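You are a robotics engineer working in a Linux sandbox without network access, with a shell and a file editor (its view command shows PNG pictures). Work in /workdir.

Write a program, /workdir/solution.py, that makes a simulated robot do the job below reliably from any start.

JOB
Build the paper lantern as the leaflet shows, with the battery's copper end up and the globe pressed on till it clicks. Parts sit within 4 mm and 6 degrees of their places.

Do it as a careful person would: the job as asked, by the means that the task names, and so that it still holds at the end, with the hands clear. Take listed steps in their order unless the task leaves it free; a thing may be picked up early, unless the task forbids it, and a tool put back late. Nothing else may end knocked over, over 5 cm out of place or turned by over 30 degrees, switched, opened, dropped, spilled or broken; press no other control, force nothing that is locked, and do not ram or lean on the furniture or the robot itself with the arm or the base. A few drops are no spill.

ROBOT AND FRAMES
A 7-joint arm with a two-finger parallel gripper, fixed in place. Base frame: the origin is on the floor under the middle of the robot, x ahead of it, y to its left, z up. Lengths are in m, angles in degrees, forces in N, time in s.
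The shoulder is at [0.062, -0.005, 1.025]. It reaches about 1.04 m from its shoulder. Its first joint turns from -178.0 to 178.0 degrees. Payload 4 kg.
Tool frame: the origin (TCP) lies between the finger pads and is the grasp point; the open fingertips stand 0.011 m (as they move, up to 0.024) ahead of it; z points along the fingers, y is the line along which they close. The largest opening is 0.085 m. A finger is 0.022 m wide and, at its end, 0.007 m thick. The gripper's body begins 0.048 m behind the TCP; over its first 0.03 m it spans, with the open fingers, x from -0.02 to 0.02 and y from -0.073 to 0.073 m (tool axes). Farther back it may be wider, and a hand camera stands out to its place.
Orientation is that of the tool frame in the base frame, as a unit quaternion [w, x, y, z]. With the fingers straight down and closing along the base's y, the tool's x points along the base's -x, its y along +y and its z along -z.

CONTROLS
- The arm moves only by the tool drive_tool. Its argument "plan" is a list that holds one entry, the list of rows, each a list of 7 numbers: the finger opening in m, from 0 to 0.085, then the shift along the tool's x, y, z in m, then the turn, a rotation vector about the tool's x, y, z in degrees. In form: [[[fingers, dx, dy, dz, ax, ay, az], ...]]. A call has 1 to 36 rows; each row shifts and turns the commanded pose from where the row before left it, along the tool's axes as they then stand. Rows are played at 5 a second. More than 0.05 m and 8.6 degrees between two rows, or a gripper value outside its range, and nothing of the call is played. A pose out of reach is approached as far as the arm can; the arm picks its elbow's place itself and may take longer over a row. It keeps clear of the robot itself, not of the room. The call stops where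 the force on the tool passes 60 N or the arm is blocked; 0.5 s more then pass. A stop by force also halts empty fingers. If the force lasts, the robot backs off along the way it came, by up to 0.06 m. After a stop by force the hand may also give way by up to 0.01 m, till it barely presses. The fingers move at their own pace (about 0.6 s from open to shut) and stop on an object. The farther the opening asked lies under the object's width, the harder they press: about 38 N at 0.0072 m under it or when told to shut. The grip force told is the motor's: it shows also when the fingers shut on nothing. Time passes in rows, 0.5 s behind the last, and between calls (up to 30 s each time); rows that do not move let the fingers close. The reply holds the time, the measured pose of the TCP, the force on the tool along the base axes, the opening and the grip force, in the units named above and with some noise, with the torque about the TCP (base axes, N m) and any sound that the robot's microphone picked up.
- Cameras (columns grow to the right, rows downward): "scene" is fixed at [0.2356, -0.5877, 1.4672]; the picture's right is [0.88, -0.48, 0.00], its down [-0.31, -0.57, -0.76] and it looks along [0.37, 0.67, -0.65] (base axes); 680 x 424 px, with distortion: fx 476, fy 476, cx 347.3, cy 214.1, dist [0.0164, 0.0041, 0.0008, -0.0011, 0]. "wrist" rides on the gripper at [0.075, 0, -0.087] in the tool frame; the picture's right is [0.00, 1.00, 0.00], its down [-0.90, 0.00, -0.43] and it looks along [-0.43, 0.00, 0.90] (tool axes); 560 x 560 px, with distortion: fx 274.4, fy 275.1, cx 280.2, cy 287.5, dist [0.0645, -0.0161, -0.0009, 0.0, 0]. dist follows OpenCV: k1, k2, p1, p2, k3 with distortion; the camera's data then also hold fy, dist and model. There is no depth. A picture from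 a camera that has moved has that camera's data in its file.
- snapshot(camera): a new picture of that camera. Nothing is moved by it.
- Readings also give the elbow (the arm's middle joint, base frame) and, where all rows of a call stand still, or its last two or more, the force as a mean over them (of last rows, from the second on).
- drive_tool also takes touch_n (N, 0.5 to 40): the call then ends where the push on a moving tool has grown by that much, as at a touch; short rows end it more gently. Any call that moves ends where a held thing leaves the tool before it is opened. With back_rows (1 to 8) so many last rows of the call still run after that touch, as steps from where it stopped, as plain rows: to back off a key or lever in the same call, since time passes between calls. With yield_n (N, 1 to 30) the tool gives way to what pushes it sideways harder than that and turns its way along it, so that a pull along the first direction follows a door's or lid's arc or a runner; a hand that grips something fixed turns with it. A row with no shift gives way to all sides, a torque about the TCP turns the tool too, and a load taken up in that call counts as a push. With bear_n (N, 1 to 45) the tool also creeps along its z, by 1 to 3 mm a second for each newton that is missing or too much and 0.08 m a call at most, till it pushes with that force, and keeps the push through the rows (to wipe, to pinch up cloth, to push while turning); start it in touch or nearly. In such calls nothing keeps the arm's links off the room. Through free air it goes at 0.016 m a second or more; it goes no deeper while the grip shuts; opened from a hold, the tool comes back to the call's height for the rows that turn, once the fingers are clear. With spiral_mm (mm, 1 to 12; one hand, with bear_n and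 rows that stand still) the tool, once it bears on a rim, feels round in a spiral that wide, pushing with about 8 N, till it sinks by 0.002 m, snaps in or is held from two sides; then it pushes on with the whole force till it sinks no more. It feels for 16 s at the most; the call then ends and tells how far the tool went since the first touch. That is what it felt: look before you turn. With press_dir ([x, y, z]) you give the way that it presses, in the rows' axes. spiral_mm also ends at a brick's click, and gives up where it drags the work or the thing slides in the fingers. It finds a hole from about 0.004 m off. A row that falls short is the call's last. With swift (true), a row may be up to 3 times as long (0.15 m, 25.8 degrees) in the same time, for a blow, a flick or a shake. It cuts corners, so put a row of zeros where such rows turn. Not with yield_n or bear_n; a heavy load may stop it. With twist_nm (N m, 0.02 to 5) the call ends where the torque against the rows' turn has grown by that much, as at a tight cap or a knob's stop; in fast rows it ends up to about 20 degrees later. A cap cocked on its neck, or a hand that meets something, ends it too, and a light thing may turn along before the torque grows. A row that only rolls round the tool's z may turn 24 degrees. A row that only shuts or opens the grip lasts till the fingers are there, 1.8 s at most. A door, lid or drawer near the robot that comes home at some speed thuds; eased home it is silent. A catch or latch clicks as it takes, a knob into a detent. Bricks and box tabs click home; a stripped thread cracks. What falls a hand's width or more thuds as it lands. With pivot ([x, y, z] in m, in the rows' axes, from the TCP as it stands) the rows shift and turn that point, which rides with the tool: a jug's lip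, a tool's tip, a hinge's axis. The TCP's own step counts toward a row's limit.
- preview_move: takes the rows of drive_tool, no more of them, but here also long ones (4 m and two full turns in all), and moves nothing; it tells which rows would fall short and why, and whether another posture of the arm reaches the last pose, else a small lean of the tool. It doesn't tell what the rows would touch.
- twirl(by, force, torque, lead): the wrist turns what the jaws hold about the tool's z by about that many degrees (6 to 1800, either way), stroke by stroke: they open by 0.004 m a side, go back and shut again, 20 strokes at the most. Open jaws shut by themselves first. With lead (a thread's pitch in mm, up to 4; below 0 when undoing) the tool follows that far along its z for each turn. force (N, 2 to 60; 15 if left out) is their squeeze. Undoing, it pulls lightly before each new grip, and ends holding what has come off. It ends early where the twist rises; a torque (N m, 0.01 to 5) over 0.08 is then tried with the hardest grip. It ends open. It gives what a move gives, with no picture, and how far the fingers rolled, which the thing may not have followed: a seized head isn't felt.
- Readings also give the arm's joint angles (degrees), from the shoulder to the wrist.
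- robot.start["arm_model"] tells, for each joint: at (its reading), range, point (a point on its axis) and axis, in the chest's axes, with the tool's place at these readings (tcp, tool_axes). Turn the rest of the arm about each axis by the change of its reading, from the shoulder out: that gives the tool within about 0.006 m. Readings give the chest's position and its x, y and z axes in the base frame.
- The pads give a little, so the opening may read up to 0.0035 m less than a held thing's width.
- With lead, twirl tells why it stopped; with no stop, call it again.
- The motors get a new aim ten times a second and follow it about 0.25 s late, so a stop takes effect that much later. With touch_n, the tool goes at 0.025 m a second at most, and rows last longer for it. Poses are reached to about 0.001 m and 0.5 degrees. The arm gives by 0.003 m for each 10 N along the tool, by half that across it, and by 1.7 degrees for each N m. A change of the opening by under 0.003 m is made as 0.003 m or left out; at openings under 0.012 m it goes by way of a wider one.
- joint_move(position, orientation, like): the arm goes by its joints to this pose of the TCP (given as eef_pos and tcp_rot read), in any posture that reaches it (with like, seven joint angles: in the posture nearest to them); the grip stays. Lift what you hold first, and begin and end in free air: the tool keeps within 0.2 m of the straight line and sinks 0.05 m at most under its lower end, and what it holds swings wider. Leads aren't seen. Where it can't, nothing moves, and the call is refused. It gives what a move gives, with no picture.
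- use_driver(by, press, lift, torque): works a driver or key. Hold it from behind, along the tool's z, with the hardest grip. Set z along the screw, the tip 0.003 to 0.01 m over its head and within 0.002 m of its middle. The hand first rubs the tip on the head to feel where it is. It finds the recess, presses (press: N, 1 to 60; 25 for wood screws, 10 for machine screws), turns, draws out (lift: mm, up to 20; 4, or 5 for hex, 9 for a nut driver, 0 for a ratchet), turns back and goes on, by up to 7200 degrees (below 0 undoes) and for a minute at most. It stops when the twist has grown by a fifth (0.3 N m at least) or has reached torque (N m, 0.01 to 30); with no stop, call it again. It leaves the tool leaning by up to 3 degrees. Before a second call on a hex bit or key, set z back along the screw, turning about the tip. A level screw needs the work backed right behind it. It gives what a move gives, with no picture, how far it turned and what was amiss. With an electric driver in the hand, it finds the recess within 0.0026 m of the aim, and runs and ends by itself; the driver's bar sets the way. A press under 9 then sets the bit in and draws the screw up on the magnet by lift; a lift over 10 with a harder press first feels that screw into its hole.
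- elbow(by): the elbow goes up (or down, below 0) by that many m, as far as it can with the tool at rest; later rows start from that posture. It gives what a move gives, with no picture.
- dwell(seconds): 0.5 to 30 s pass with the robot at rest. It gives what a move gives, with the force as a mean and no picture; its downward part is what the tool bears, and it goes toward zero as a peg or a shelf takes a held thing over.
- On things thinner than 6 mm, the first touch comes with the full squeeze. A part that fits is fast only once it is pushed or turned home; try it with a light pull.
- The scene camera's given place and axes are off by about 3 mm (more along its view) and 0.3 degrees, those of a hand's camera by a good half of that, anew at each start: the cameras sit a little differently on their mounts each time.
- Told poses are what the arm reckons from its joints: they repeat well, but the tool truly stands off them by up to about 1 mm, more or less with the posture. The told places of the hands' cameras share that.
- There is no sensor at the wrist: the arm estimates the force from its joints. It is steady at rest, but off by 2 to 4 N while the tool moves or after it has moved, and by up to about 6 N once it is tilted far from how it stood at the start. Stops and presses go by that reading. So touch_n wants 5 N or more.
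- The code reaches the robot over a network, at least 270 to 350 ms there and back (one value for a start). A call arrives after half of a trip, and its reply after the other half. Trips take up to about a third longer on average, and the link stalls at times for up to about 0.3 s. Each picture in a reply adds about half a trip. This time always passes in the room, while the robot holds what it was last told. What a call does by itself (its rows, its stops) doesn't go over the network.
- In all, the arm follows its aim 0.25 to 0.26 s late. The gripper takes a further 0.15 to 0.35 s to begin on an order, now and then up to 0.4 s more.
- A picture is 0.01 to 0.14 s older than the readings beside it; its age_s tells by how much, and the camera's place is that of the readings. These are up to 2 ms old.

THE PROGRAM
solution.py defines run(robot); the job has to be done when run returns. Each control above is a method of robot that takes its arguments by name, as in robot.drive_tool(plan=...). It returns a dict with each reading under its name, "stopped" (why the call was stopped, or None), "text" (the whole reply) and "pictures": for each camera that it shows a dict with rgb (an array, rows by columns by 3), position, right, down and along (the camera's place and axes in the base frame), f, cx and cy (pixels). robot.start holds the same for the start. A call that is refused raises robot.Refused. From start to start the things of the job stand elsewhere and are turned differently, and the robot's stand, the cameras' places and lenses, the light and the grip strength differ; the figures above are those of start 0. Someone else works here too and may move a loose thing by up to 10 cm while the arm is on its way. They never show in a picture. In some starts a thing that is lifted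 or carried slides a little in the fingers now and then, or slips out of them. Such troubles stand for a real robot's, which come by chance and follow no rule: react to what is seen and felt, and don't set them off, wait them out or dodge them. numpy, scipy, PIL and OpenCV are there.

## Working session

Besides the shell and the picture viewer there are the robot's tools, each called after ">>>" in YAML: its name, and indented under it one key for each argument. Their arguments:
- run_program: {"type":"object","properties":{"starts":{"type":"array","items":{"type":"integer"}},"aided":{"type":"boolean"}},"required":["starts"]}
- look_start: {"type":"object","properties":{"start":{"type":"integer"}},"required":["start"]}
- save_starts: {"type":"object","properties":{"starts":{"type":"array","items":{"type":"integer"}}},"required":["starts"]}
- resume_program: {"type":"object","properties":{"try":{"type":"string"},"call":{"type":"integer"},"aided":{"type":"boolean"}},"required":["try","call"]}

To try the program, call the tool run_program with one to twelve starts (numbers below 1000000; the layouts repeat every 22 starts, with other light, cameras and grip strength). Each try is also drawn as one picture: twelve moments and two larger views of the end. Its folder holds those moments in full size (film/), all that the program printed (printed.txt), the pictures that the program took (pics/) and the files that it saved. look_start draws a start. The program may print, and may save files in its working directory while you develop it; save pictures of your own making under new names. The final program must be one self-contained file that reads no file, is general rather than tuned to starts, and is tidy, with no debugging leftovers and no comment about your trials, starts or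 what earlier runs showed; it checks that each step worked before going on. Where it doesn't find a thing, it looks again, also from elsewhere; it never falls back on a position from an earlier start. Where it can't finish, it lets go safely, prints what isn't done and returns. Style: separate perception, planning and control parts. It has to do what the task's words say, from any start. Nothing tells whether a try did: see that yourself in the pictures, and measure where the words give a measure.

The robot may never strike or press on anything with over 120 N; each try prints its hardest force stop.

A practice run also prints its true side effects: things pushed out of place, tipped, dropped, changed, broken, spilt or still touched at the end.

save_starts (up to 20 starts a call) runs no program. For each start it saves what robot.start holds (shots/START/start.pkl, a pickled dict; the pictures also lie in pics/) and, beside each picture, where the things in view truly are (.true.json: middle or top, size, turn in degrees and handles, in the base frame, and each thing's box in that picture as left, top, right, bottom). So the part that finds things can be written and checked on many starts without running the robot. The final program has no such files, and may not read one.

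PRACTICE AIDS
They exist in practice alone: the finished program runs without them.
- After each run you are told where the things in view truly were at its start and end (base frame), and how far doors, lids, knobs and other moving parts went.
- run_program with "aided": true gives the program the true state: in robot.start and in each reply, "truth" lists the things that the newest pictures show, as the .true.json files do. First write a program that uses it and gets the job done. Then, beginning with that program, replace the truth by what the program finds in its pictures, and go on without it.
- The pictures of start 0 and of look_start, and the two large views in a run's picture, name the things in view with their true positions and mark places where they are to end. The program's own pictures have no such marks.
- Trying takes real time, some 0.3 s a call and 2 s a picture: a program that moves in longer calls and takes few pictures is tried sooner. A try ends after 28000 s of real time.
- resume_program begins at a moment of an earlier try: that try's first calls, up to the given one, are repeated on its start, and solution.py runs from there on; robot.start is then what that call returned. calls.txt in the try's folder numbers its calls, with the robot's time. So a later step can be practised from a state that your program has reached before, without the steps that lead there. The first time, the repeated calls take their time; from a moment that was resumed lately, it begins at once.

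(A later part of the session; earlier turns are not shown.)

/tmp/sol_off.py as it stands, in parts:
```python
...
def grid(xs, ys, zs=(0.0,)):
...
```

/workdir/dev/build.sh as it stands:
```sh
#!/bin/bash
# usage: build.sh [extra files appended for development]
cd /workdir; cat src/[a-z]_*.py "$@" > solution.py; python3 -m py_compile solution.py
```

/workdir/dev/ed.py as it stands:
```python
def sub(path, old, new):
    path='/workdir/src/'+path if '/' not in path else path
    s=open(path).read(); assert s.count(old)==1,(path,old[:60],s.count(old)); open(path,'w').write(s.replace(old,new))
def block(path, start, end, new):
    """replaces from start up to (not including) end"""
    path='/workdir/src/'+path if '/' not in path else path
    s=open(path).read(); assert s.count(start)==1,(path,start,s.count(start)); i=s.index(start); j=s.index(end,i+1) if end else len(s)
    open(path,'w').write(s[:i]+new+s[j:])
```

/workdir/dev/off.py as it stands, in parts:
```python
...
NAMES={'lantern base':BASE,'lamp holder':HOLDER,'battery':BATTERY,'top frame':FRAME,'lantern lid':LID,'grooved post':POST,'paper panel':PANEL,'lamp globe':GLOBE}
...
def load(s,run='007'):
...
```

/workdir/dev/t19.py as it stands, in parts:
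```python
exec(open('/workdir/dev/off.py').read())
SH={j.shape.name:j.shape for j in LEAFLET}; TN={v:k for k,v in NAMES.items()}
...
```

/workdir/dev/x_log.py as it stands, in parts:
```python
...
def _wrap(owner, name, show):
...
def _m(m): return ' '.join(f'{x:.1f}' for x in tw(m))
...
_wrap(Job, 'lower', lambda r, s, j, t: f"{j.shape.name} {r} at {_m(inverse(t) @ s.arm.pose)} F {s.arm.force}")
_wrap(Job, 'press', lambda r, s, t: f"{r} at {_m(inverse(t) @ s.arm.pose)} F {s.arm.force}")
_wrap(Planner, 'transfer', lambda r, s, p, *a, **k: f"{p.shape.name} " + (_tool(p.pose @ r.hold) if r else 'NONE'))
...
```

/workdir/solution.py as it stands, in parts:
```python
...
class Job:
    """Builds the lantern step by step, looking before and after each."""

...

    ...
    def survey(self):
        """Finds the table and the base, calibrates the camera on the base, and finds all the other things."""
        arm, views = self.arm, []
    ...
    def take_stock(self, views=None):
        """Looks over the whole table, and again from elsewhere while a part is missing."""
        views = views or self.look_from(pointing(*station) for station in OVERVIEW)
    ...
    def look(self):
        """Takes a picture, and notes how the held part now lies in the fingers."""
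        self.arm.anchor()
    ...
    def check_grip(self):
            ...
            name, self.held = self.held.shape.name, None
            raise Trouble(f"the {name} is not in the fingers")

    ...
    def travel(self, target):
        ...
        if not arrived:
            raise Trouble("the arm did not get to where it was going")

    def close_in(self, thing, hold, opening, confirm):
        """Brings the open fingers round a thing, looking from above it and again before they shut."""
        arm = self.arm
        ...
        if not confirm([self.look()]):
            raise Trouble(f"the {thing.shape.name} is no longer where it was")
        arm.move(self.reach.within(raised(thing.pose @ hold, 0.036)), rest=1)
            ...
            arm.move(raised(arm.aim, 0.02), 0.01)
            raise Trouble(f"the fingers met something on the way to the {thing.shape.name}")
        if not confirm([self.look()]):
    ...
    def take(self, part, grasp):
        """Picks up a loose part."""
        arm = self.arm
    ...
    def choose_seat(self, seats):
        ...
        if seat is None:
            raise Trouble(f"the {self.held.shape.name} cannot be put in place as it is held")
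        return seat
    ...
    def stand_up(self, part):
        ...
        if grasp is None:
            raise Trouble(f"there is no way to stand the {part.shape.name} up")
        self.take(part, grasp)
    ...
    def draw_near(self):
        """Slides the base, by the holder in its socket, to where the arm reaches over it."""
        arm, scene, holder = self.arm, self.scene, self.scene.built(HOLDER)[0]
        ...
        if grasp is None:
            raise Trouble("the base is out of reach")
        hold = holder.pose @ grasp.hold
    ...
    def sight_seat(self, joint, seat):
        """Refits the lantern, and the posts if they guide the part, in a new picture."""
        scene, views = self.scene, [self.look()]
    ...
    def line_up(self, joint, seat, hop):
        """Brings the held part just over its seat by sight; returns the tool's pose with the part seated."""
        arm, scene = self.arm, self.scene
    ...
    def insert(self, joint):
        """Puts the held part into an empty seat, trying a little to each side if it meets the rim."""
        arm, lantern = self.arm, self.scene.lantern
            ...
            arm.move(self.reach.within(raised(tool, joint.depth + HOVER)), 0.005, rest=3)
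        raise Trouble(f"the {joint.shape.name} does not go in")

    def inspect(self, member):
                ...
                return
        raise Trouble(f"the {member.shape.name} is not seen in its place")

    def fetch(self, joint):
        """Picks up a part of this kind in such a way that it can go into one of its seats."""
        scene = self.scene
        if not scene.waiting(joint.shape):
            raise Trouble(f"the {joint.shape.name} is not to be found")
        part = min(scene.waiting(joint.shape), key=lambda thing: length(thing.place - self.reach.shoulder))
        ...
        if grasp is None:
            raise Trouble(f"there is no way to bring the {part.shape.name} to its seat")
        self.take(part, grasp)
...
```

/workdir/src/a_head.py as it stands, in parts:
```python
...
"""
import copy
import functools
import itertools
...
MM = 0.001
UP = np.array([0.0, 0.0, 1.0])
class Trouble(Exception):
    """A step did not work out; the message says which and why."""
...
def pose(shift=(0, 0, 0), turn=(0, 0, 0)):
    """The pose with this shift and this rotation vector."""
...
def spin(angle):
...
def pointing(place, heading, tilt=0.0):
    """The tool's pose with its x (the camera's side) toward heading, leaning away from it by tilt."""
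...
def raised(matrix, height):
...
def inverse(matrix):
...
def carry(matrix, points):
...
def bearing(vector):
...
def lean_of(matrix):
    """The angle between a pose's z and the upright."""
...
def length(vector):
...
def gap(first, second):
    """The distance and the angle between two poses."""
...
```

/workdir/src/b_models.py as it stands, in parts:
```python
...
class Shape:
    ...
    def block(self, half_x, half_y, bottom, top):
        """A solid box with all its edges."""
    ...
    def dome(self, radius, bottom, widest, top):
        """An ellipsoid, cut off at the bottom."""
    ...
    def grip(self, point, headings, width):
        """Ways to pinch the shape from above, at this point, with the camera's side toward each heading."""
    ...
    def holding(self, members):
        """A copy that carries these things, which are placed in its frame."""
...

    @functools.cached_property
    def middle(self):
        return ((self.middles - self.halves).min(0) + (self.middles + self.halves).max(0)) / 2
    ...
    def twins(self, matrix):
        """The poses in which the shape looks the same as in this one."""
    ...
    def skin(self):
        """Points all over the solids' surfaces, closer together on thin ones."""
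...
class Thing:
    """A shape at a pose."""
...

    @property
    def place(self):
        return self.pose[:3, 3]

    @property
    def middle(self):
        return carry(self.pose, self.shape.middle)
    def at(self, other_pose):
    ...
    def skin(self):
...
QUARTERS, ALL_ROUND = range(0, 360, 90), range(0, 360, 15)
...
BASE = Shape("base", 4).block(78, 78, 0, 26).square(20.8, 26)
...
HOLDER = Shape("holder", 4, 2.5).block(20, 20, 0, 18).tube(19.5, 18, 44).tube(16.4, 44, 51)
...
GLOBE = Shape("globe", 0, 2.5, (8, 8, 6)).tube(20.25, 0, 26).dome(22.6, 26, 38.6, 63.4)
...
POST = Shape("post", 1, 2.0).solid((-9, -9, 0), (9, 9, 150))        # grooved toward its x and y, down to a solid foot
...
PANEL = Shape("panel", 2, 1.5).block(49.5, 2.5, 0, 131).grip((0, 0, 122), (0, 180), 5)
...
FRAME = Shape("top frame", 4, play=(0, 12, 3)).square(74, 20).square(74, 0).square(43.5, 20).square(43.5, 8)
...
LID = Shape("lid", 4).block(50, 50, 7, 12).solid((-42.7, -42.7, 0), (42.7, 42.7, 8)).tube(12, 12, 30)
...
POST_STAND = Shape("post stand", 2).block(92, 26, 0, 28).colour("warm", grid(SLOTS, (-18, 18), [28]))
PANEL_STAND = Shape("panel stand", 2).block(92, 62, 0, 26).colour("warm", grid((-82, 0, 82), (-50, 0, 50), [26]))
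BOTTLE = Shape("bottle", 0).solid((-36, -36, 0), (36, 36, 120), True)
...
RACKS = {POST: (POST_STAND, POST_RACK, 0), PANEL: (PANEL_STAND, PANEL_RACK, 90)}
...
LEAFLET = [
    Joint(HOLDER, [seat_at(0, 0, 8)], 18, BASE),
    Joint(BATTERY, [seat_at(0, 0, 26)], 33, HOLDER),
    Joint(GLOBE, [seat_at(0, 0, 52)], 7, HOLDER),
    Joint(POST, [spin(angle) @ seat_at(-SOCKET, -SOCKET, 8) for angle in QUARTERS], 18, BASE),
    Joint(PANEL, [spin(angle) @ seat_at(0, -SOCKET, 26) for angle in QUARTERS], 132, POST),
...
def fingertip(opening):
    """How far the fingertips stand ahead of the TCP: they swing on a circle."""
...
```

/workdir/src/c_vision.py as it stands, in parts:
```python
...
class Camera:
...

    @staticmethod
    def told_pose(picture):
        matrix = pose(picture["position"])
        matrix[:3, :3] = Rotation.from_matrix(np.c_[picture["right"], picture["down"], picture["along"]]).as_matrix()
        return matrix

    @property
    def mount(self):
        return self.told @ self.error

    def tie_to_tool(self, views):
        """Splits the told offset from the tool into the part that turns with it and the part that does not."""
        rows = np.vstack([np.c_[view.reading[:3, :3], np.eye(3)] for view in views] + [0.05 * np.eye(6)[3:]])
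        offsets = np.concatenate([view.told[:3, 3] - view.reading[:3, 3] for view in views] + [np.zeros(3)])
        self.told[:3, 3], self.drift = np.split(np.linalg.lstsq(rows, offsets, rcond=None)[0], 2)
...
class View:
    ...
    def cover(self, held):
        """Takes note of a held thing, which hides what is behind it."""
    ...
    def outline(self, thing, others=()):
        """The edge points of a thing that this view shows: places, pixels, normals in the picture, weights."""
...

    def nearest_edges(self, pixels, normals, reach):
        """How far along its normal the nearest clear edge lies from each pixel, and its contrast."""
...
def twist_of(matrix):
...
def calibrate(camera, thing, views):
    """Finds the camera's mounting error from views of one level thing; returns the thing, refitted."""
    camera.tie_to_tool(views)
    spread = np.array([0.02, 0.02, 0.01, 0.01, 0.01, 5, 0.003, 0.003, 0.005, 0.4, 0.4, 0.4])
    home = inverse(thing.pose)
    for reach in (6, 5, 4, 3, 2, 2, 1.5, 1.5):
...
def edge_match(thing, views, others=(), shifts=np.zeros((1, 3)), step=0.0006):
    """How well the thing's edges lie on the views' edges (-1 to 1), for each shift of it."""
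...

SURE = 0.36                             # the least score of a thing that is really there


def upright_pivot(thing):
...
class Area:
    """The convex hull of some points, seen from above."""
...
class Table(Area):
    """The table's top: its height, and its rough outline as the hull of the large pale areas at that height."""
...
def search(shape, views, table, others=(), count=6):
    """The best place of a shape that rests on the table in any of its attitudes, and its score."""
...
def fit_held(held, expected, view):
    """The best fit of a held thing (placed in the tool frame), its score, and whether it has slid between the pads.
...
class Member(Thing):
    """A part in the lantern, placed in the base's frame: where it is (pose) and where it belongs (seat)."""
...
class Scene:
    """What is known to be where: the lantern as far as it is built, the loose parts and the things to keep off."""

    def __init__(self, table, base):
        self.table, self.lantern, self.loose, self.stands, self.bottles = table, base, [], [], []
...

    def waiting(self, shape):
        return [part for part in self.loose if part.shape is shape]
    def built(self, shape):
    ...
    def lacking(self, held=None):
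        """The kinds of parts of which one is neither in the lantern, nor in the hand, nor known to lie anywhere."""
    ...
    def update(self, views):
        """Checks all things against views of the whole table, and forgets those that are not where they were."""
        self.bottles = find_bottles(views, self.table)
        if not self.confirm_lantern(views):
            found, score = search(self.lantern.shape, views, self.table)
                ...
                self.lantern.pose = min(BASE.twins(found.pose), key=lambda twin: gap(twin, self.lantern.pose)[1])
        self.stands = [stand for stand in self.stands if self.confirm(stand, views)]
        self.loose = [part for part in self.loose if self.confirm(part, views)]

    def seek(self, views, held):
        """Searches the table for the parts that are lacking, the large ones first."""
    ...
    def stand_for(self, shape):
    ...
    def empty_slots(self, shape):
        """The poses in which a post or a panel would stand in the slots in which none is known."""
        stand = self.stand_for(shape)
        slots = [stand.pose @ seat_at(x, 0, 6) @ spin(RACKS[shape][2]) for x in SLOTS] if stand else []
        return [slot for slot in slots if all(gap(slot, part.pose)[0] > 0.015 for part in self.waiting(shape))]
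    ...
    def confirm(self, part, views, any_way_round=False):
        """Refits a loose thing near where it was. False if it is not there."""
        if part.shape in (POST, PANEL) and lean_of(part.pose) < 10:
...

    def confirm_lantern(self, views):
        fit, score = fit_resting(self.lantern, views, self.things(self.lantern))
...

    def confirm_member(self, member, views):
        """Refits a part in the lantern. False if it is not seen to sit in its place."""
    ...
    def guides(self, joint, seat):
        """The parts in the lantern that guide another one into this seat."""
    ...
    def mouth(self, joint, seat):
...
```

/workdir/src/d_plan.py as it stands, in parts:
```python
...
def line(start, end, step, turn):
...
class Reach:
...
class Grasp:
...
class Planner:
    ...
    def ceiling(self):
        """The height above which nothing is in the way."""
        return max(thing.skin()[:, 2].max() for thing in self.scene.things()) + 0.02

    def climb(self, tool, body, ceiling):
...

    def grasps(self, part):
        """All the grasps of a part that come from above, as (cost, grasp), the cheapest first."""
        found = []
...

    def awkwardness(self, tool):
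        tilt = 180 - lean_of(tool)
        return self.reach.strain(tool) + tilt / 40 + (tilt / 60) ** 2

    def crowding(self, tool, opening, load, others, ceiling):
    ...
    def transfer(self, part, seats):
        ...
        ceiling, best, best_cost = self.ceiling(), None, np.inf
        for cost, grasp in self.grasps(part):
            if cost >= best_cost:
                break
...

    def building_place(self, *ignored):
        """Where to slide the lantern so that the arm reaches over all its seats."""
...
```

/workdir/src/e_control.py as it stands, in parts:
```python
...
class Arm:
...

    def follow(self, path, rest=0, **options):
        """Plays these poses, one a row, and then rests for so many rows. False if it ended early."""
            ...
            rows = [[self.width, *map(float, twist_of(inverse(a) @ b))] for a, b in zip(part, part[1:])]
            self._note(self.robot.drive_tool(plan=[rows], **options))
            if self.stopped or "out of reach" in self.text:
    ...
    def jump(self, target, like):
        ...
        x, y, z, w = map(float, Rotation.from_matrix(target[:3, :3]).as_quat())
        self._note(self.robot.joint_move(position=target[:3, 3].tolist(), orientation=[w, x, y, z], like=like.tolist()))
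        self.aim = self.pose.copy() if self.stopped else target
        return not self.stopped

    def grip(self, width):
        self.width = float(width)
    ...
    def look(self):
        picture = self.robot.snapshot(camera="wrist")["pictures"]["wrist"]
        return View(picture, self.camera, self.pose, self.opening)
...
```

```bash
cd /workdir && cat > src/f_job.py <<'E'
# ======================================================================================
# The job
# ======================================================================================

OVERVIEW = [((0.43, 0.33, 1.12), 20, 10), ((0.56, 0.26, 1.08), 35, 22), ((0.58, 0.04, 1.08), 0, 22),
            ((0.54, -0.18, 1.08), -30, 20), ((0.43, -0.18, 1.10), -10, 0), ((0.45, 0.05, 1.10), 0, -5)]
SECOND_LOOK = [((0.52, 0.36, 1.08), -50, 5), ((0.66, 0.20, 1.08), -40, 12), ((0.68, -0.02, 1.08), 50, 12),
               ((0.64, -0.22, 1.08), 40, 10), ((0.48, -0.32, 1.08), 30, 5), ((0.46, 0.0, 1.08), 0, -8)]
ROUND_THE_BASE = [(0.21, -135, -10), (0.22, -45, 25), (0.24, 45, 10), (0.26, 135, -10)]     # height, turn, tilt
HOPS = np.array([(0, 0), (0, 0), (0.8, 0), (-0.8, 0), (0, 0.8), (0, -0.8), (0, 0), (1.6, 0), (-1.6, 0), (0.8, 0.8),
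                 (-0.8, -0.8), (-0.8, 0.8), (0.8, -0.8), (0, 1.6), (0, -1.6), (2.4, 0), (-2.4, 0)]) * MM
HOVER = 0.016                           # how far over its seat's rim a part is held for lining up
SETBACKS = 5                            # how often the mounting of one part may go wrong


class BadGrip(Trouble):
    """The part cannot be mounted the way it is held."""


class Job:
    """Builds the lantern step by step, looking before and after each."""

    def __init__(self, robot):
        self.arm, self.reach, self.scene = Arm(robot), Reach(robot.start), Scene()
        self.planner = Planner(self.reach, self.scene)
        self.held = self.grasp = None       # the part in the fingers, placed in the tool frame, and how it was taken

    # ---- looking ----

    def survey(self):
        """Finds the table and the base, calibrates the camera on the base, and finds all the other things."""
        first = pointing(*OVERVIEW[0])
        self.arm.jump(first, self.reach.joints(first))
        for stations in (OVERVIEW, SECOND_LOOK, OVERVIEW):
            views = self.look_from(pointing(*station) for station in stations)
            base, score = search(BASE, views, Table(views, ROUGH_TABLE))
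            if score < SURE:
                continue
            outward = bearing(base.place - self.reach.shoulder)
            close = self.look_from(pointing(base.place + UP * height, outward + turn, tilt) for height, turn, tilt in ROUND_THE_BASE)
            base = calibrate(self.arm.camera, base, views + close)
            if min(edge_match(base, [view])[0] for view in close) > SURE:
                self.scene.begin(Table(views + close, base.place[2]), base)
                return self.take_stock(views + close)
        raise Trouble("the base is not to be found")

    def take_stock(self, views=None):
        """Looks over the whole table, and again from elsewhere while a part is missing."""
        views = views or self.look_from(pointing(*station) for station in OVERVIEW)
        self.scene.update(views)
        self.scene.seek(views, self.held)
        if self.scene.lacking(self.held):
            self.scene.seek(self.look_from(pointing(*station) for station in SECOND_LOOK), self.held)

    def look(self):
        """Takes a picture, and notes how the held part now lies in the fingers."""
        self.arm.anchor()
        view = self.arm.look()
        if self.held:
            self.check_grip()
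            fit, score, has_slid = fit_held(self.held, inverse(self.grasp.hold), view)
            if score > SURE:
                self.held = fit
                if has_slid:
                    self.grasp.hold = inverse(fit.pose)
            view.cover(self.held)
        return view

    def look_from(self, tools):
        views = []
        for tool in tools:
            self.travel(self.reach.within(tool, 0.03))
            views.append(self.look())
        return views

    def look_at(self, place, turns, height=0.3):
        return self.look_from(self.planner.viewpoint(place, turn, height) for turn in turns)

    def sight(self, thing):
        """Refits a thing in a new picture, if that shows enough of it."""
        view = self.look()
        if view.shows(thing) and not self.scene.confirm(thing, [view]):
            raise Trouble(f"the {thing.shape.name} is no longer where it was")
        return view

    def check_grip(self):
        if self.held and self.arm.opening < self.grasp.width - 0.0042:
            name, self.held = self.held.shape.name, None
            raise Trouble(f"the {name} is not in the fingers")

    # ---- moving ----

    def glide(self, path, rest=3):
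        """Follows a path through free air."""
        arrived = self.arm.follow(path, rest)
        self.check_grip()
        if not arrived:
            raise Trouble("the arm did not get to where it was going")

    def travel(self, target, toward=None):
        """Goes over all things to a pose. Before a long way down toward a thing, it looks whether that is still there."""
        arm, body = self.arm, hand_skin(round(max(self.arm.opening, self.arm.width), 3))
        if self.held:
            body = np.vstack([body, self.held.skin()])
        if arm.swivel > (60 if self.held else 35):
            self.glide(self.planner.climb(arm.aim, body, self.planner.ceiling() + 0.07), 1)
            arm.jump(arm.aim, self.reach.joints(arm.aim))
        across, down = self.planner.route(arm.aim, self.reach.within(target), body)
        if toward and len(down) > 3:
            self.glide(across)
            self.sight(toward)
            across = []
        self.glide(across + down)

    def rise(self, height, step=0.01):
        self.glide(line(self.arm.aim, self.reach.within(raised(self.arm.aim, height)), step, 6))

    def close_in(self, thing, hold, opening):
        """Brings the open fingers round a thing, looking from above it and again before they shut."""
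        arm = self.arm
        arm.grip(opening)
        self.travel(raised(thing.pose @ hold, 0.04), thing)
        self.sight(thing)
        arm.move(self.reach.within(raised(thing.pose @ hold, 0.036)), rest=1)
        if not arm.move(thing.pose @ hold, 0.005, rest=2, touch_n=9):
            self.rise(0.02)
            raise Trouble(f"the fingers met something on the way to the {thing.shape.name}")
        self.sight(thing)
        if gap(arm.aim, thing.pose @ hold)[0] > 0.0008:
            arm.move(thing.pose @ hold, 0.002, 2, rest=2)

    def take(self, part, grasp):
        """Picks up a loose part."""
        arm = self.arm
        self.close_in(part, grasp.hold, grasp.opening)
        arm.grip(0.0)
        off = twist_of(inverse(part.pose @ grasp.hold) @ arm.pose) * [1, 0, 1, 0, 1, 0]     # the pads centre the rest
        grasp.hold = grasp.hold @ pose(off[:3], off[3:])
        self.held, self.grasp = part.at(inverse(grasp.hold)), grasp
        self.scene.loose.remove(part)
        self.check_grip()
        self.rise(0.03, 0.008)
        if part.shape not in RACKS:         # it shows best against the bare table
            self.look()
            grasp.hold = inverse(self.held.pose)

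    def release(self):
        self.arm.grip(self.grasp.opening)
        self.held = None
        self.rise(0.04)

    def choose_seat(self, seats):
        grasp = Grasp(inverse(self.held.pose), self.grasp.width)
        seat = self.planner.best_seat(self.held, grasp, seats, self.planner.ceiling())[1]
        if seat is None:
            raise BadGrip(f"the {self.held.shape.name} cannot be put in place as it is held")
        return seat

    def set_down(self, seats):
        """Puts the held part down at one of these (cost, pose) seats, and lets go once it is felt to stand there."""
        arm, seat = self.arm, self.choose_seat(seats)
        self.travel(raised(seat @ inverse(self.held.pose), 0.035))
        self.look()
        tool = seat @ inverse(self.held.pose)
        arm.move(raised(tool, 0.032), 0.005, 2, rest=2)
        touched = not (arm.move(raised(tool, 0.008), 0.004, touch_n=7) and arm.move(raised(tool, -0.008), 0.001, touch_n=5))
        self.check_grip()
        if not touched or arm.pose[2, 3] > tool[2, 3] + 0.008:
            self.rise(0.03)
            raise Trouble(f"the {self.held.shape.name} does not come to stand where it should")
        part = self.held.at(seat)
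        self.scene.loose.append(part)
        self.release()
        self.sight(part)
        return part

    def put_away(self):
        """Frees the hand: the held part goes back into its stand, or onto a free spot."""
        slots = [(0.0, twin) for slot in self.scene.empty_slots(self.held.shape) for twin in self.held.shape.twins(slot)]
        self.set_down(slots if self.held.shape is PANEL else self.planner.standing_seats(self.held))

    def stand_up(self, part):
        """Sets a lying part upright on a free spot; where that cannot be done at once, it is first laid elsewhere."""
        for _ in range(3):
            for seats_for in (self.planner.standing_seats, self.planner.lying_seats):
                seats = seats_for(part)
                grasp = self.planner.transfer(part, seats)
                if grasp:
                    self.take(part, grasp)
                    part = self.set_down(seats)
                    break
            if lean_of(part.pose) < 10:
                return part
            if not grasp or not self.scene.confirm(part, self.look_at(part.middle, (-50, 50))):
                break
        raise Trouble(f"there is no way to stand the {part.shape.name} up")

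    def draw_near(self):
        """Slides the base, by the holder in its socket, to where the arm reaches over it."""
        arm, scene, holder = self.arm, self.scene, self.scene.built(HOLDER)[0]
        target = self.planner.building_place()
        if gap(target, scene.lantern.pose)[0] < 0.012:
            return
        self.grasp = self.planner.transfer(holder.at(scene.lantern.pose @ holder.pose), [(0, target @ holder.pose)])
        if self.grasp is None:
            raise Trouble("the base is out of reach")
        hold = holder.pose @ self.grasp.hold
        self.close_in(scene.lantern, hold, self.grasp.opening)
        arm.grip(0.0)
        arm.move(target @ hold, 0.005, 2, rest=2, touch_n=20)
        reached = arm.pose @ inverse(hold)
        scene.lantern.pose = pose((*reached[:2, 3], scene.table.height), (0, 0, bearing(reached[:, 0])))
        self.release()
        if not self.inspect(holder):
            raise Trouble("the base did not come along")

    # ---- building ----

    def open_seats(self, joint):
        """The empty seats of this kind of part as (cost, pose) in the base frame, with all their equal turns."""
        return [(0.0, twin) for seat in self.scene.open_seats(joint) for twin in joint.shape.twins(self.scene.lantern.pose @ seat)]

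    def sight_seat(self, joint, seat):
        """Refits the lantern, and the posts if they guide the part, in a new picture."""
        view = self.sight(self.scene.lantern)
        if joint.guide is POST:
            for post in self.scene.guides(joint, seat):
                self.scene.confirm_member(post, [view])

    def line_up(self, joint, seat, hop):
        """Brings the held part just over its seat by sight; returns the tool's pose with the part seated."""
        arm, scene = self.arm, self.scene
        for _ in range(4):
            if joint.shape is FRAME:        # it hides the lantern
                self.look()
            else:
                self.sight_seat(joint, seat)
            tool = scene.mouth(joint, seat) @ inverse(self.held.pose)
            distance, angle = gap(arm.aim, raised(tool, joint.depth + HOVER))
            if distance < 0.0025 and angle < 1.5:
                break
            self.glide(line(arm.aim, self.reach.within(raised(tool, joint.depth + HOVER)), 0.004, 2))
        tool = pose(spin(bearing(tool[:, 1]) + 90)[:3, :2] @ hop) @ tool
        arm.move(raised(tool, joint.depth + 0.004), 0.003, rest=3, touch_n=9)
        arm.anchor()
        return tool

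    def lower(self, joint, tool):
        """Lets the lined-up part down into its seat. False if it is held up at the rim or on the way."""
        arm = self.arm
        arm.move(raised(tool, joint.depth + 0.001), rest=1)
        for height, step in ((joint.depth - 0.004, 0.001), (joint.depth - 0.012, 0.002), (0.003, 0.004), (-0.003, 0.001)):
            if height < arm.aim[2, 3] - tool[2, 3] - 0.001 and (height > 0.002 or step < 0.002):
                if not arm.move(raised(tool, height), step, rest=2, touch_n=7) or arm.lag > 0.0015:
                    break
        self.check_grip()
        return arm.pose[2, 3] - tool[2, 3] < min(0.008, joint.depth - 0.0035)

    def insert(self, joint):
        """Puts the held part into an empty seat, trying a little to each side if it meets the rim."""
        arm, lantern = self.arm, self.scene.lantern
        seat = inverse(lantern.pose) @ self.choose_seat(self.open_seats(joint))

        def over_seat():
            return raised(lantern.pose @ seat @ inverse(self.held.pose), joint.depth + HOVER)

        if joint.shape is FRAME:
            self.travel(raised(over_seat() @ pose((-0.11, 0, 0)), 0.02))
            self.sight_seat(joint, seat)
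        self.travel(over_seat(), lantern)
        for hop in HOPS:
            tool = self.line_up(joint, seat, hop)
            if self.lower(joint, tool):
                arm.move(raised(arm.aim, max(0.0, arm.lag - 0.001)), 0.004, rest=1)
                return seat
            self.glide(line(arm.aim, self.reach.within(raised(tool, joint.depth + HOVER)), 0.005, 6))
        raise BadGrip(f"the {joint.shape.name} does not go in")

    def press(self, globe):
        """Pushes on the globe's top with the fingertips, harder and harder. False if it does not click."""
        arm, lantern = self.arm, self.scene.lantern
        self.rise(0.02)
        arm.grip(0.02)
        self.sight(lantern)
        tool = pointing(carry(lantern.pose @ globe.seat, GLOBE.top + UP * fingertip(0.02)), bearing(arm.aim[:, 1]) + 90)
        self.glide(line(arm.aim, raised(tool, 0.014), 0.005, 2))
        arm.anchor()
        arm.move(raised(tool, 0.011), 0.002, rest=1)
        arm.move(raised(tool, -0.006), 0.002, touch_n=5)
        for _ in range(14):
            drift = (arm.pose - tool)[:3, 3] * [1, 1, 0]
            arm.move(pose(-drift / 2) @ raised(arm.aim, -0.003), 0.001, rest=2)
            if arm.clicked or arm.force[2] > 42:
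                break
        clicked = arm.clicked
        self.glide(line(arm.aim, raised(tool, 0.03), 0.006, 2))
        return clicked

    def inspect(self, member):
        """Whether a part is seen to sit in its place, if need be from the sides."""
        scene, views = self.scene, [self.look()]
        for turns in ((), (-60, 60)):
            views += self.look_at(scene.lantern.place, turns, 0.34)
            if scene.confirm(scene.lantern, views) and scene.confirm_member(member, views):
                return True
        return False

    def fetch(self, joint):
        """Picks up a part of this kind in such a way that it can go into one of its seats."""
        scene = self.scene
        if not scene.waiting(joint.shape):
            raise Trouble(f"the {joint.shape.name} is not to be found")
        part = min(scene.waiting(joint.shape), key=lambda thing: length(thing.place - self.reach.shoulder))
        if lean_of(part.pose) > 10:
            part = self.stand_up(part)
        if joint.shape is GLOBE:
            self.draw_near()
        if joint.shape is POST and not scene.confirm(part, self.look_at(part.place, (-50, 50)), any_way_round=True):
            raise Trouble("the post is no longer where it was")
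        grasp = self.planner.transfer(part, self.open_seats(joint))
        if grasp is None:
            raise Trouble(f"there is no way to bring the {part.shape.name} to its seat")
        self.take(part, grasp)

    def mount(self, joint):
        """Brings one part of this kind into the lantern and checks that it sits there."""
        members = self.scene.lantern.shape.members
        if not self.held:
            self.fetch(joint)
        member = Member(joint.shape, self.insert(joint))
        members.append(member)
        self.release()
        if joint.shape is GLOBE and not (self.press(member) or self.press(member)):
            members.remove(member)
            self.scene.loose.append(member.at(self.scene.lantern.pose @ member.seat))
            raise Trouble("the globe does not click")
        if not self.inspect(member):
            members.remove(member)
            raise Trouble(f"the {member.shape.name} is not seen in its place")

    def persist(self, joint):
        """Mounts one more part of this kind, taking stock anew after each setback."""
        wanted, trouble = len(self.scene.built(joint.shape)) + 1, None
        for _ in range(SETBACKS + 1):
            try:
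                if trouble:
                    self.take_stock()
                if self.held and isinstance(trouble, BadGrip):
                    self.put_away()
                if len(self.scene.built(joint.shape)) < wanted:
                    self.mount(joint)
                return
            except Trouble as setback:
                trouble = setback
        raise trouble

    def build(self):
        self.survey()
        for joint in LEAFLET:
            while self.scene.open_seats(joint):
                self.persist(joint)
        views = self.look_at(self.scene.lantern.place, (-50, 50), 0.38)
        self.scene.confirm(self.scene.lantern, views)
        for member in self.scene.built(FRAME) + self.scene.built(LID):
            if not self.scene.confirm_member(member, views):
                raise Trouble(f"the {member.shape.name} is not seen in its place at the end")

    def give_up(self):
        """Lets go of what is held, on the table, and takes the hand clear."""
        with contextlib.suppress(Trouble):
            if self.held:
                self.put_away()
        with contextlib.suppress(Trouble):
            if self.held:
                place = self.planner.free_spots(self.held, 0.0)[0][1]
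                self.travel(pointing(place + UP * 0.2, bearing(place - self.reach.shoulder)))
                self.arm.move(raised(self.arm.aim, -0.19), 0.005, touch_n=6)
                self.release()
        with contextlib.suppress(Trouble):
            self.travel(pointing(*OVERVIEW[-1]))


def run(robot):
    job = Job(robot)
    try:
        job.build()
        print("The lantern is built.")
    except Trouble as trouble:
        job.give_up()
        missing = [joint.shape.name for joint in LEAFLET for _ in job.scene.open_seats(joint)]
        print(f"Not finished, since {trouble}. Not in place: {', '.join(missing) or 'see above'}.")
E
cat > /tmp/e.py <<'E'
import sys; sys.path.insert(0,'/workdir/dev')
from ed import *
sub('a_head.py','import copy\n','import contextlib\nimport copy\n')
sub('b_models.py','''    @functools.cached_property
    def radius(self):''','''    @property
    def top(self):
        return UP * max([dome[3] for dome in self.domes] + [2 * self.middle[2]])

    @functools.cached_property
    def radius(self):''')
sub('c_vision.py','''    def nearest_edges(self''','''    def shows(self, thing):
        """Whether enough of a thing is in sight to judge it."""
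        return self.outline(thing)[3].sum() > 20

    def nearest_edges(self''')
sub('c_vision.py','''    camera.tie_to_tool(views)
''','''    camera.tie_to_tool(views)
    camera.error = np.eye(4)
''')
block('c_vision.py','    def __init__(self, table, base):','    def waiting(','''    def __init__(self):
        self.table, self.lantern = None, Thing(BASE.holding([]), pose(UP * ROUGH_TABLE))
        self.loose, self.stands, self.bottles = [], [], []
        self.footprints = np.zeros((0, 3))      # where things have stood, so that there surely is table

    def begin(self, table, base):
        self.table, self.lantern.pose = table, base.pose

    def things(self, *without):
        return [thing for thing in (self.lantern, *self.loose, *self.stands, *self.bottles) if thing not in without]

    def open_seats(self, joint):
        """The seats of this kind of part, in the base's frame, that are still empty."""
        taken = [member.seat for member in self.built(joint.shape)]
        return [seat for seat in joint.seats if all(gap(seat, other)[0] > 0.01 for other in taken)]

''')
sub('c_vision.py','''SURE = 0.36                             # the least score of a thing that is really there
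''','''SURE = 0.36                             # the least score of a thing that is really there
ROUGH_TABLE = 0.74                      # the table's height, till it has been measured
''')
sub('c_vision.py','if not self.confirm_lantern(views):','if not self.confirm(self.lantern, views):')
sub('c_vision.py','''        self.stands = [stand for stand in self.stands if self.confirm(stand, views)]
        self.loose = [part for part in self.loose if self.confirm(part, views)]
''','''        for things in (self.stands, self.loose):
            things[:] = [thing for thing in things if self.confirm(thing, views) or not any(view.shows(thing) for view in views)]
''')
block('c_vision.py','    def confirm_lantern','    def confirm_member','')
sub('c_vision.py','"""Refits a loose thing near where it was.','"""Refits a thing near where it was.')
sub('c_vision.py','''        stand = self.stand_for(shape)
        slots =''','''        stand = shape in RACKS and self.stand_for(shape)
        slots =''')
# ---- planning
sub('d_plan.py','''        return max(thing.skin()[:, 2].max() for thing in self.scene.things()) + 0.02
''','''        return max(self.scene.lantern.place[2] + 0.156, self.scene.lantern.skin()[:, 2].max()) + 0.02
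''')
block('d_plan.py','    def grasps(self, part):','    def awkwardness','''    @staticmethod
    def grasps(part):
        """All the grasps of a part that come from above and keep the hand off it, as (cost, grasp)."""
        found = []
        for frame, width in part.shape.grips:
            if abs((part.pose @ frame)[2, 1]) > 0.15:
                continue
            for tilt, back in itertools.product(range(-180, 180, 5), (0.0, 0.003, 0.006)):
                hold = frame @ pose(turn=(0, tilt, 0)) @ pose((0, 0, 0.011 - fingertip(width) - back))
                if (part.pose @ hold)[2, 2] < -0.3:
                    found.append((60 * back, Grasp(hold, width)))
        return found

''')
sub('d_plan.py','and keep the hand off it, as',', as'.replace(', as','as'))
sub('d_plan.py','from above as (cost','from above, as (cost')
sub('d_plan.py','''        for cost, grasp in self.grasps(part):
''','''        options = [(cost + self.awkwardness(part.pose @ grasp.hold), grasp) for cost, grasp in self.grasps(part)]
        for cost, grasp in sorted(options, key=lambda entry: entry[0]):
''')
sub('d_plan.py','''    def building_place(self''','''    def standing_seats(self, part):
        """Ways to stand a part on the table, as (cost, pose), off the base's way to the building place."""
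        lantern, room = self.scene.lantern, 1.2 * part.shape.halves[:, :2].max() + 0.018
        way = [lantern.at(step) for step in line(lantern.pose, self.building_place(part), 0.02, 10)]
        return [(cost, pose(place) @ spin(angle)) for cost, place in self.free_spots(part, room, way) for angle in ALL_ROUND]

    def lying_seats(self, part):
        """Ways to lay a lying part elsewhere, as (cost, pose), by how well it can then be taken for standing it up."""
        halfway = [grasp for cost, grasp in self.grasps(part) if cost == 0 and abs(lean_of(grasp.hold) - 130) < 1]
        centred, ceiling, seats = pose(UP * self.scene.table.height - part.middle * [1, 1, 0] - 2 * UP * self.scene.table.height) @ part.pose, self.ceiling(), []
        for cost, place in self.free_spots(part, part.shape.radius + 0.015, count=6):
            turns = [(cost, pose(place) @ spin(angle) @ centred) for angle in range(0, 360, 30)]
            seats += [self.best_seat(part, grasp, turns, ceiling) for grasp in halfway]
        return [(cost, seat) for cost, seat in seats if seat is not None]

    def building_place(self''')
sub('d_plan.py','''        centred, ceiling, seats = pose(UP * self.scene.table.height - part.middle * [1, 1, 0] - 2 * UP * self.scene.table.height) @ part.pose, self.ceiling(), []
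''','''        centred, ceiling, seats = pose(-np.r_[part.middle[:2], self.scene.table.height]) @ part.pose, self.ceiling(), []
''')
# ---- control
sub('e_control.py','''    def follow(self, path''','''    def _call(self, name, **arguments):
        try:
            return getattr(self.robot, name)(**arguments)
        except self.robot.Refused as refusal:
            raise Trouble(f"the robot refused a move ({refusal})") from refusal

    def follow(self, path''')
sub('e_control.py','self.robot.drive_tool(plan','self._call("drive_tool", plan')
sub('e_control.py','self.robot.joint_move(position','self._call("joint_move", position')
sub('e_control.py','self.robot.snapshot(camera','self._call("snapshot", camera')
sub('e_control.py','''        return not self.stopped

''','''
''')
sub('/workdir/dev/x_log.py','''_wrap(Job, 'press', lambda r, s, t: f"{r} at {_m(inverse(t) @ s.arm.pose)} F {s.arm.force}")''','''_wrap(Job, 'press', lambda r, s, t: f"{r}")
_wrap(Arm, 'jump', lambda r, s, *a: f"{s.joints}" if _state['pic'] else None)''')
E
python3 /tmp/e.py; dev/build.sh dev/x_log.py; cat shots/3/pics/*scene*.true.json | head -c 900; ls shots/3 shots/3/pics
```

```text
{"time_s": 0.0, "things": [{"name": "lantern base", "centre": [0.741, 0.011, 0.753], "size": [0.156, 0.156, 0.026], "yaw": 165.0, "tilt": 0, "foot_top_z": [0.74, 0.766], "box": [241, 165, 356, 263]}, {"name": "lamp holder", "centre": [0.56, 0.107, 0.765], "size": [0.04, 0.04, 0.051], "yaw": 136.0, "tilt": 0, "foot_top_z": [0.74, 0.791], "box": [373, 250, 405, 288]}, {"name": "battery", "centre": [0.592, -0.115, 0.765], "size": [0.026, 0.026, 0.05], "yaw": -160.0, "tilt": 0, "foot_top_z": [0.74, 0.79], "box": [383, 155, 397, 181]}, {"name": "grooved post", "centre": [0.597, 0.321, 0.821], "size": [0.018, 0.018, 0.15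], "yaw": 99.0, "tilt": 0, "foot_top_z": [0.746, 0.896], "box": [337, 338, 351, 388]}, {"name": "paper panel", "centre": [0.734, 0.328, 0.811], "size": [0.099, 0.005, 0.131], "yaw": -3.0, "tilt": 3, "foot_top_z": [0.746, 0.877], "box": [208, 327, 286, 383]}, {"name": "grooved pshots/3:
pics
start.pkl

shots/3/pics:
000_scene.json
000_scene.png
000_scene.true.json
000_wrist.json
000_wrist.png
000_wrist.true.json
```

```bash
cd /workdir && cat > dev/dry.py <<'E'
exec(open('/workdir/dev/off.py').read())
import json
from multiprocessing import Pool
def scene_of(n):
    st=pickle.load(open(f'/workdir/shots/{n}/start.pkl','rb')); th={}
    for c in ('wrist','scene'):
        for t in json.load(open(f'/workdir/shots/{n}/pics/000_{c}.true.json'))['things']: th[t['name'],tuple(t['centre'])]=t
    S=Scene(); T=Table.__new__(Table); T.height=0.74; Area.__init__(T,grid((0.25,1.1),(-0.7,0.7))); names=set()
    for t in th.values():
        at=pose([*t['centre'][:2],0.74],(0,0,t['yaw'])); nm=t['name']; names.add(nm)
        if nm=='lantern base': S.begin(T,Thing(BASE,at))
        elif 'stand' in nm: S.stands.append(Thing(POST_STAND if 'post' in nm else PANEL_STAND,at))
        elif 'bottle' in nm: S.bottles.append(Thing(BOTTLE,at))
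        elif nm=='lamp globe': S.loose.append(Thing(GLOBE,at@GLOBE.rests[1]))
        elif nm in NAMES and NAMES[nm] not in RACKS: S.loose.append(Thing(NAMES[nm],at))
    for sh in RACKS: S.loose+=[Thing(sh,s) for s in S.empty_slots(sh)]
    S.footprints=np.vstack([t.skin() for t in S.things()])
    return S,Planner(Reach(st),S)
def tilt(m): return f'{180-lean_of(m):.0f}'
def job(a):
    n,head,full=a; S,Pl=scene_of(n); out=[f'{n}/{head} span {length((S.lantern.place-Pl.reach.shoulder)[:2]):.2f}']; t0=time.time()
    if S.lacking(): out.append('lack '+','.join(s.name for s in S.lacking()))
    for g in S.waiting(GLOBE): g.pose=pose([*g.middle[:2],0.74],(0,0,head))@GLOBE.rests[1]
    def move(part,seats):
        g=Pl.transfer(part,seats)
        if not g: return None
        S.loose.remove(part); c,seat=Pl.best_seat(part,g,seats,Pl.ceiling()); return seat,f'{tilt(part.pose@g.hold)}>{tilt(seat@g.hold)}'+(f'c{c:.1f}' if c>2.5 else '')
    for j in LEAFLET[:7 if full else 3]:
        out.append('|'+j.shape.name[:3])
        while S.open_seats(j) and S.waiting(j.shape):
            part=min(S.waiting(j.shape),key=lambda t:length(t.place-Pl.reach.shoulder))
            for _ in range(3):
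                if lean_of(part.pose)<10: break
                for f in (Pl.standing_seats,Pl.lying_seats):
                    seats=f(part); r=move(part,seats)
                    if r: break
                    out.append(f'no{len(seats)}')
                if not r: return ' '.join(out)+' FAIL'
                part=part.at(r[0]); S.loose.append(part); out.append(r[1])
            if j.shape is GLOBE:
                tg=Pl.building_place(); out.append(f'slide{gap(tg,S.lantern.pose)[0]:.2f}to{length((tg[:3,3]-Pl.reach.shoulder)[:2]):.3f}')
                h=S.built(HOLDER)
                if h and not Pl.transfer(h[0].at(S.lantern.pose@h[0].pose),[(0,tg@h[0].pose)]): out.append('NOSLIDE')
                S.lantern.pose=tg
            r=move(part,[(0,t) for s in S.open_seats(j) for t in j.shape.twins(S.lantern.pose@s)])
            if not r: return ' '.join(out)+' FAIL'
            S.lantern.shape.members.append(Member(j.shape,inverse(S.lantern.pose)@r[0])); out.append(r[1])
    return ' '.join(out)+f' {time.time()-t0:.0f}s'
if __name__=='__main__':
    cv2.setNumThreads(1)
    with Pool(2) as p:
        for r in p.imap(job,eval(sys.argv[1])): print(r,flush=True)
E
OMP_NUM_THREADS=1 OPENBLAS_NUM_THREADS=1 python3 dev/dry.py "[(n,n*83%360,1) for n in range(22)]"
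```

```text
0/0 span 0.62 |hol 5>5 |bat 0>0 |glo 30>70c4.3 slide0.06to0.558 0>0 |pos 0>0 0>0 0>0 0>0 |pan 0>0 0>0 0>0 0>0 |top 0>0 |lid 0>0 5s
1/83 span 0.62 lack panel |hol 0>0 |bat 0>0 |glo 20>80c4.4 slide0.06to0.561 0>0 |pos 0>0 0>0 0>0 0>0 |pan |top 0>0 |lid 0>0 11s
2/166 span 0.63 |hol 0>0 |bat 0>0 |glo no264 5>5 50>50 slide0.07to0.557 0>0 |pos 0>0 0>0 0>0 0>0 |pan 0>0 0>0 0>0 0>0 |top 0>0 |lid 0>0 13s
3/249 span 0.68 |hol 0>0 |bat 0>0 |glo 45>55c2.8 slide0.12to0.561 0>0 |pos 0>0 0>0 0>0 0>0 |pan 5>5 5>5 10>10 15>15 |top 0>0 |lid 0>0 8s
4/332 span 0.55 |hol 0>0 |bat 0>0 |glo 30>70c3.9 slide0.01to0.552 0>0 |pos 0>0 0>0 0>0 0>0 |pan 0>0 0>0 0>0 0>0 |top 0>0 |lid 0>0 6s
5/55 span 0.67 |hol 0>0 |bat 0>0 |glo 35>65c3.7 slide0.11to0.559 0>0 |pos 0>0 0>0 0>0 0>0 |pan 0>0 0>0 10>10 15>15 |top 0>0 |lid 0>0 6s
6/138 span 0.65 |hol 5>5 |bat 0>0 |glo no120 0>0 50>50 slide0.11to0.563 0>0 |pos 0>0 0>0 0>0 0>0 |pan 0>0 0>0 0>0 0>0 |top 0>0 |lid 0>0 18s
7/221 span 0.67 lack panel |hol 0>0 |bat 0>0 |glo 40>60c3.0 slide0.11to0.564 0>0 |pos 0>0 0>0 0>0 0>0 |pan |top 0>0 |lid 0>0 6s
8/304 span 0.63 lack panel |hol 0>0 |bat 0>0 |glo 50>50 slide0.06to0.565 0>0 |pos 0>0 0>0 0>0 0>0 |pan |top 0>0 |lid 0>0 8s
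9/27 span 0.60 |hol 0>0 |bat 0>0 |glo 35>65c3.4 slide0.04to0.557 0>0 |pos 0>0 0>0 0>0 0>0 |pan 0>0 0>0 0>0 0>0 |top 0>0 |lid 0>0 6s
10/110 span 0.68 lack post,panel |hol 0>0 |bat 0>0 |glo no312 no6 FAIL
11/193 span 0.64 |hol 0>0 |bat 15>15 |glo no144 10>10c2.9 50>50 slide0.08to0.560 0>0 |pos 0>0 0>0 0>0 0>0 |pan 0>0 0>0 0>0 0>0 |top 0>0 |lid 0>0 13s
12/276 span 0.62 |hol 0>0 |bat 0>0 |glo 45>55c3.0 slide0.06to0.564 0>0 |pos 0>0 0>0 0>0 0>0 |pan 0>0 0>0 0>0 0>0 |top 0>0 |lid 0>0 7s
13/359 span 0.69 lack panel |hol 0>0 |bat 0>0 |glo 20>80c4.3 slide0.13to0.565 0>0 |pos 0>0 0>0 0>0 0>0 |pan |top 0>0 |lid 0>0 7s
14/82 span 0.61 lack post,panel |hol 0>0 |bat 10>10 |glo 45>55c2.8 slide0.05to0.564 0>0 |pos |pan |top 0>0 |lid 0>0 7s
15/165 span 0.63 lack panel |hol 0>0 |bat 0>0 |glo 25>75c4.1 slide0.07to0.561 0>0 |pos 0>0 0>0 0>0 0>0 |pan |top 0>0 |lid 0>0 7s
16/248 span 0.63 lack panel |hol 0>0 |bat 0>0 |glo 45>55c2.7 slide0.07to0.561 0>0 |pos 0>0 0>0 0>0 0>0 |pan |top 0>0 |lid 0>0 7s
17/331 span 0.69 lack panel |hol 0>0 |bat 0>0 |glo 45>55c2.7 slide0.16to0.531 0>0 |pos 0>0 0>0 0>0 0>0 |pan |top 0>0 |lid 0>0 6s
18/54 span 0.70 lack post,panel |hol 0>0 |bat 5>5 |glo 50>50c2.9 slide0.14to0.560 0>0 |pos |pan |top 5>5 |lid 0>0 9s
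19/137 span 0.61 |hol 0>0 |bat 0>0 |glo 45>55c2.9 slide0.05to0.558 0>0 |pos 0>0 0>0 0>0 0>0 |pan 0>0 0>0 0>0 0>0 |top 0>0 |lid 0>0 7s
20/220 span 0.75 lack post,panel |hol 10>10 |bat 10>10 |glo 45>55c3.5 slide0.19to0.571 0>0 |pos |pan |top 20>20 |lid 0>0 10s
21/303 span 0.72 |hol 5>5 |bat 5>5 |glo 50>50 slide0.16to0.564 0>0 |pos 0>0 0>0 0>0 0>0 |pan 0>0 0>0 5>5 15>15 |top 0>0 |lid 0>0 16s
```

```bash
cd /workdir && cat > /tmp/e.py <<'E'
import sys; sys.path.insert(0,'/workdir/dev')
from ed import *
sub('d_plan.py','''        for cost, place in self.free_spots(part, part.shape.radius + 0.015, count=6):
            turns = [(cost, pose(place) @ spin(angle) @ centred) for angle in range(0, 360, 30)]
            seats += [self.best_seat(part, grasp, turns, ceiling) for grasp in halfway]
        return [(cost, seat) for cost, seat in seats if seat is not None]
''','''        spots = self.free_spots(part, part.shape.radius + 0.015, count=5)
        for (cost, place), angle, grasp in itertools.product(spots, range(0, 360, 30), halfway):
            seats.append(self.best_seat(part, grasp, [(cost, pose(place) @ spin(angle) @ centred)], ceiling))
        return [(cost, seat) for cost, seat in seats if seat is not None]
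''')
sub('d_plan.py','''        return self.reach.strain(tool) + tilt / 40 + (tilt / 60) ** 2
''','''        return self.reach.strain(tool) + tilt / 40 + (tilt / 60) ** 2 if tilt < 67 else np.inf
''')
E
python3 /tmp/e.py; OMP_NUM_THREADS=1 OPENBLAS_NUM_THREADS=1 python3 dev/dry.py "[(n,h,0) for n in range(22) for h in (20,110,200,290)]" > /tmp/dry.txt; grep -c . /tmp/dry.txt; grep -c " no" /tmp/dry.txt; grep -E "FAIL|NOSL|to0.5[89]|to0.[67]|no.*no" /tmp/dry.txt
```

```text
88
42
10/110 span 0.68 lack post,panel |hol 0>0 |bat 0>0 |glo no312 no13 FAIL
10/290 span 0.68 lack post,panel |hol 0>0 |bat 0>0 |glo no312 no13 FAIL
```

```bash
cd /workdir && cat > /tmp/t.py <<'E'
import sys; sys.argv=['','[]']; exec(open('/workdir/dev/dry.py').read().split("if __name__")[0])
S,Pl=scene_of(10); g=S.waiting(GLOBE)[0]; print(g.middle,bearing(g.pose[:,2]))
g.pose=pose([*g.middle[:2],0.74],(0,0,110))@GLOBE.rests[1]
for t in S.things(g): print(t.shape.name,t.distance(g.skin()).min().round(3),end='; ')
for c,gr in Pl.grasps(g):
    tool=g.pose@gr.hold
    if c==0 and 180-lean_of(tool)<1:
        h=carry(tool,hand_skin(round(gr.opening,3))); print(Pl.awkwardness(tool),[(t.shape.name,t.distance(h).min().round(4)) for t in S.things(g) if t.distance(h).min()<0.02])
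E
python3 /tmp/t.py
```

```text
[0.798 0.198 0.764] 132.0
base 0.062; holder 0.152; battery 0.226; top frame 0.281; lid 0.312; bottle 0.579; bottle 0.668; inf []
inf []
```

```bash
cd /workdir && sed -i 's/if abs((part.pose @ frame)\[2, 1\]) > 0.15:/if abs((part.pose @ frame)[2, 1]) > 0.3:/' src/d_plan.py && OMP_NUM_THREADS=1 OPENBLAS_NUM_THREADS=1 python3 dev/dry.py "[(10,h,0) for h in (90,110,130,270,290,310)]"; dev/build.sh dev/x_log.py; cd /workdir; timeout 500 python3 dev/replay.py runs/013_start24 2>&1 | tail -3; cat /tmp/rp/dbg.txt | cut -c1-200 | tail
```

```text
10/90 span 0.68 lack post,panel |hol 0>0 |bat 0>0 |glo no312 15>15c2.9 50>50 slide0.12to0.563 0>0 10s
10/110 span 0.68 lack post,panel |hol 0>0 |bat 0>0 |glo 47>55 slide0.12to0.563 0>0 4s
10/130 span 0.68 lack post,panel |hol 0>0 |bat 0>0 |glo 55>45 slide0.12to0.563 0>0 6s
10/270 span 0.68 lack post,panel |hol 0>0 |bat 0>0 |glo 57>45 slide0.12to0.563 0>0 4s
10/290 span 0.68 lack post,panel |hol 0>0 |bat 0>0 |glo no312 15>15c2.9 50>50 slide0.12to0.563 0>0 10s
10/310 span 0.68 lack post,panel |hol 0>0 |bat 0>0 |glo no312 15>15c2.9 55>45 slide0.12to0.563 0>0 9s
diverged at 14
[14 t30 p6] end 3 {}
```

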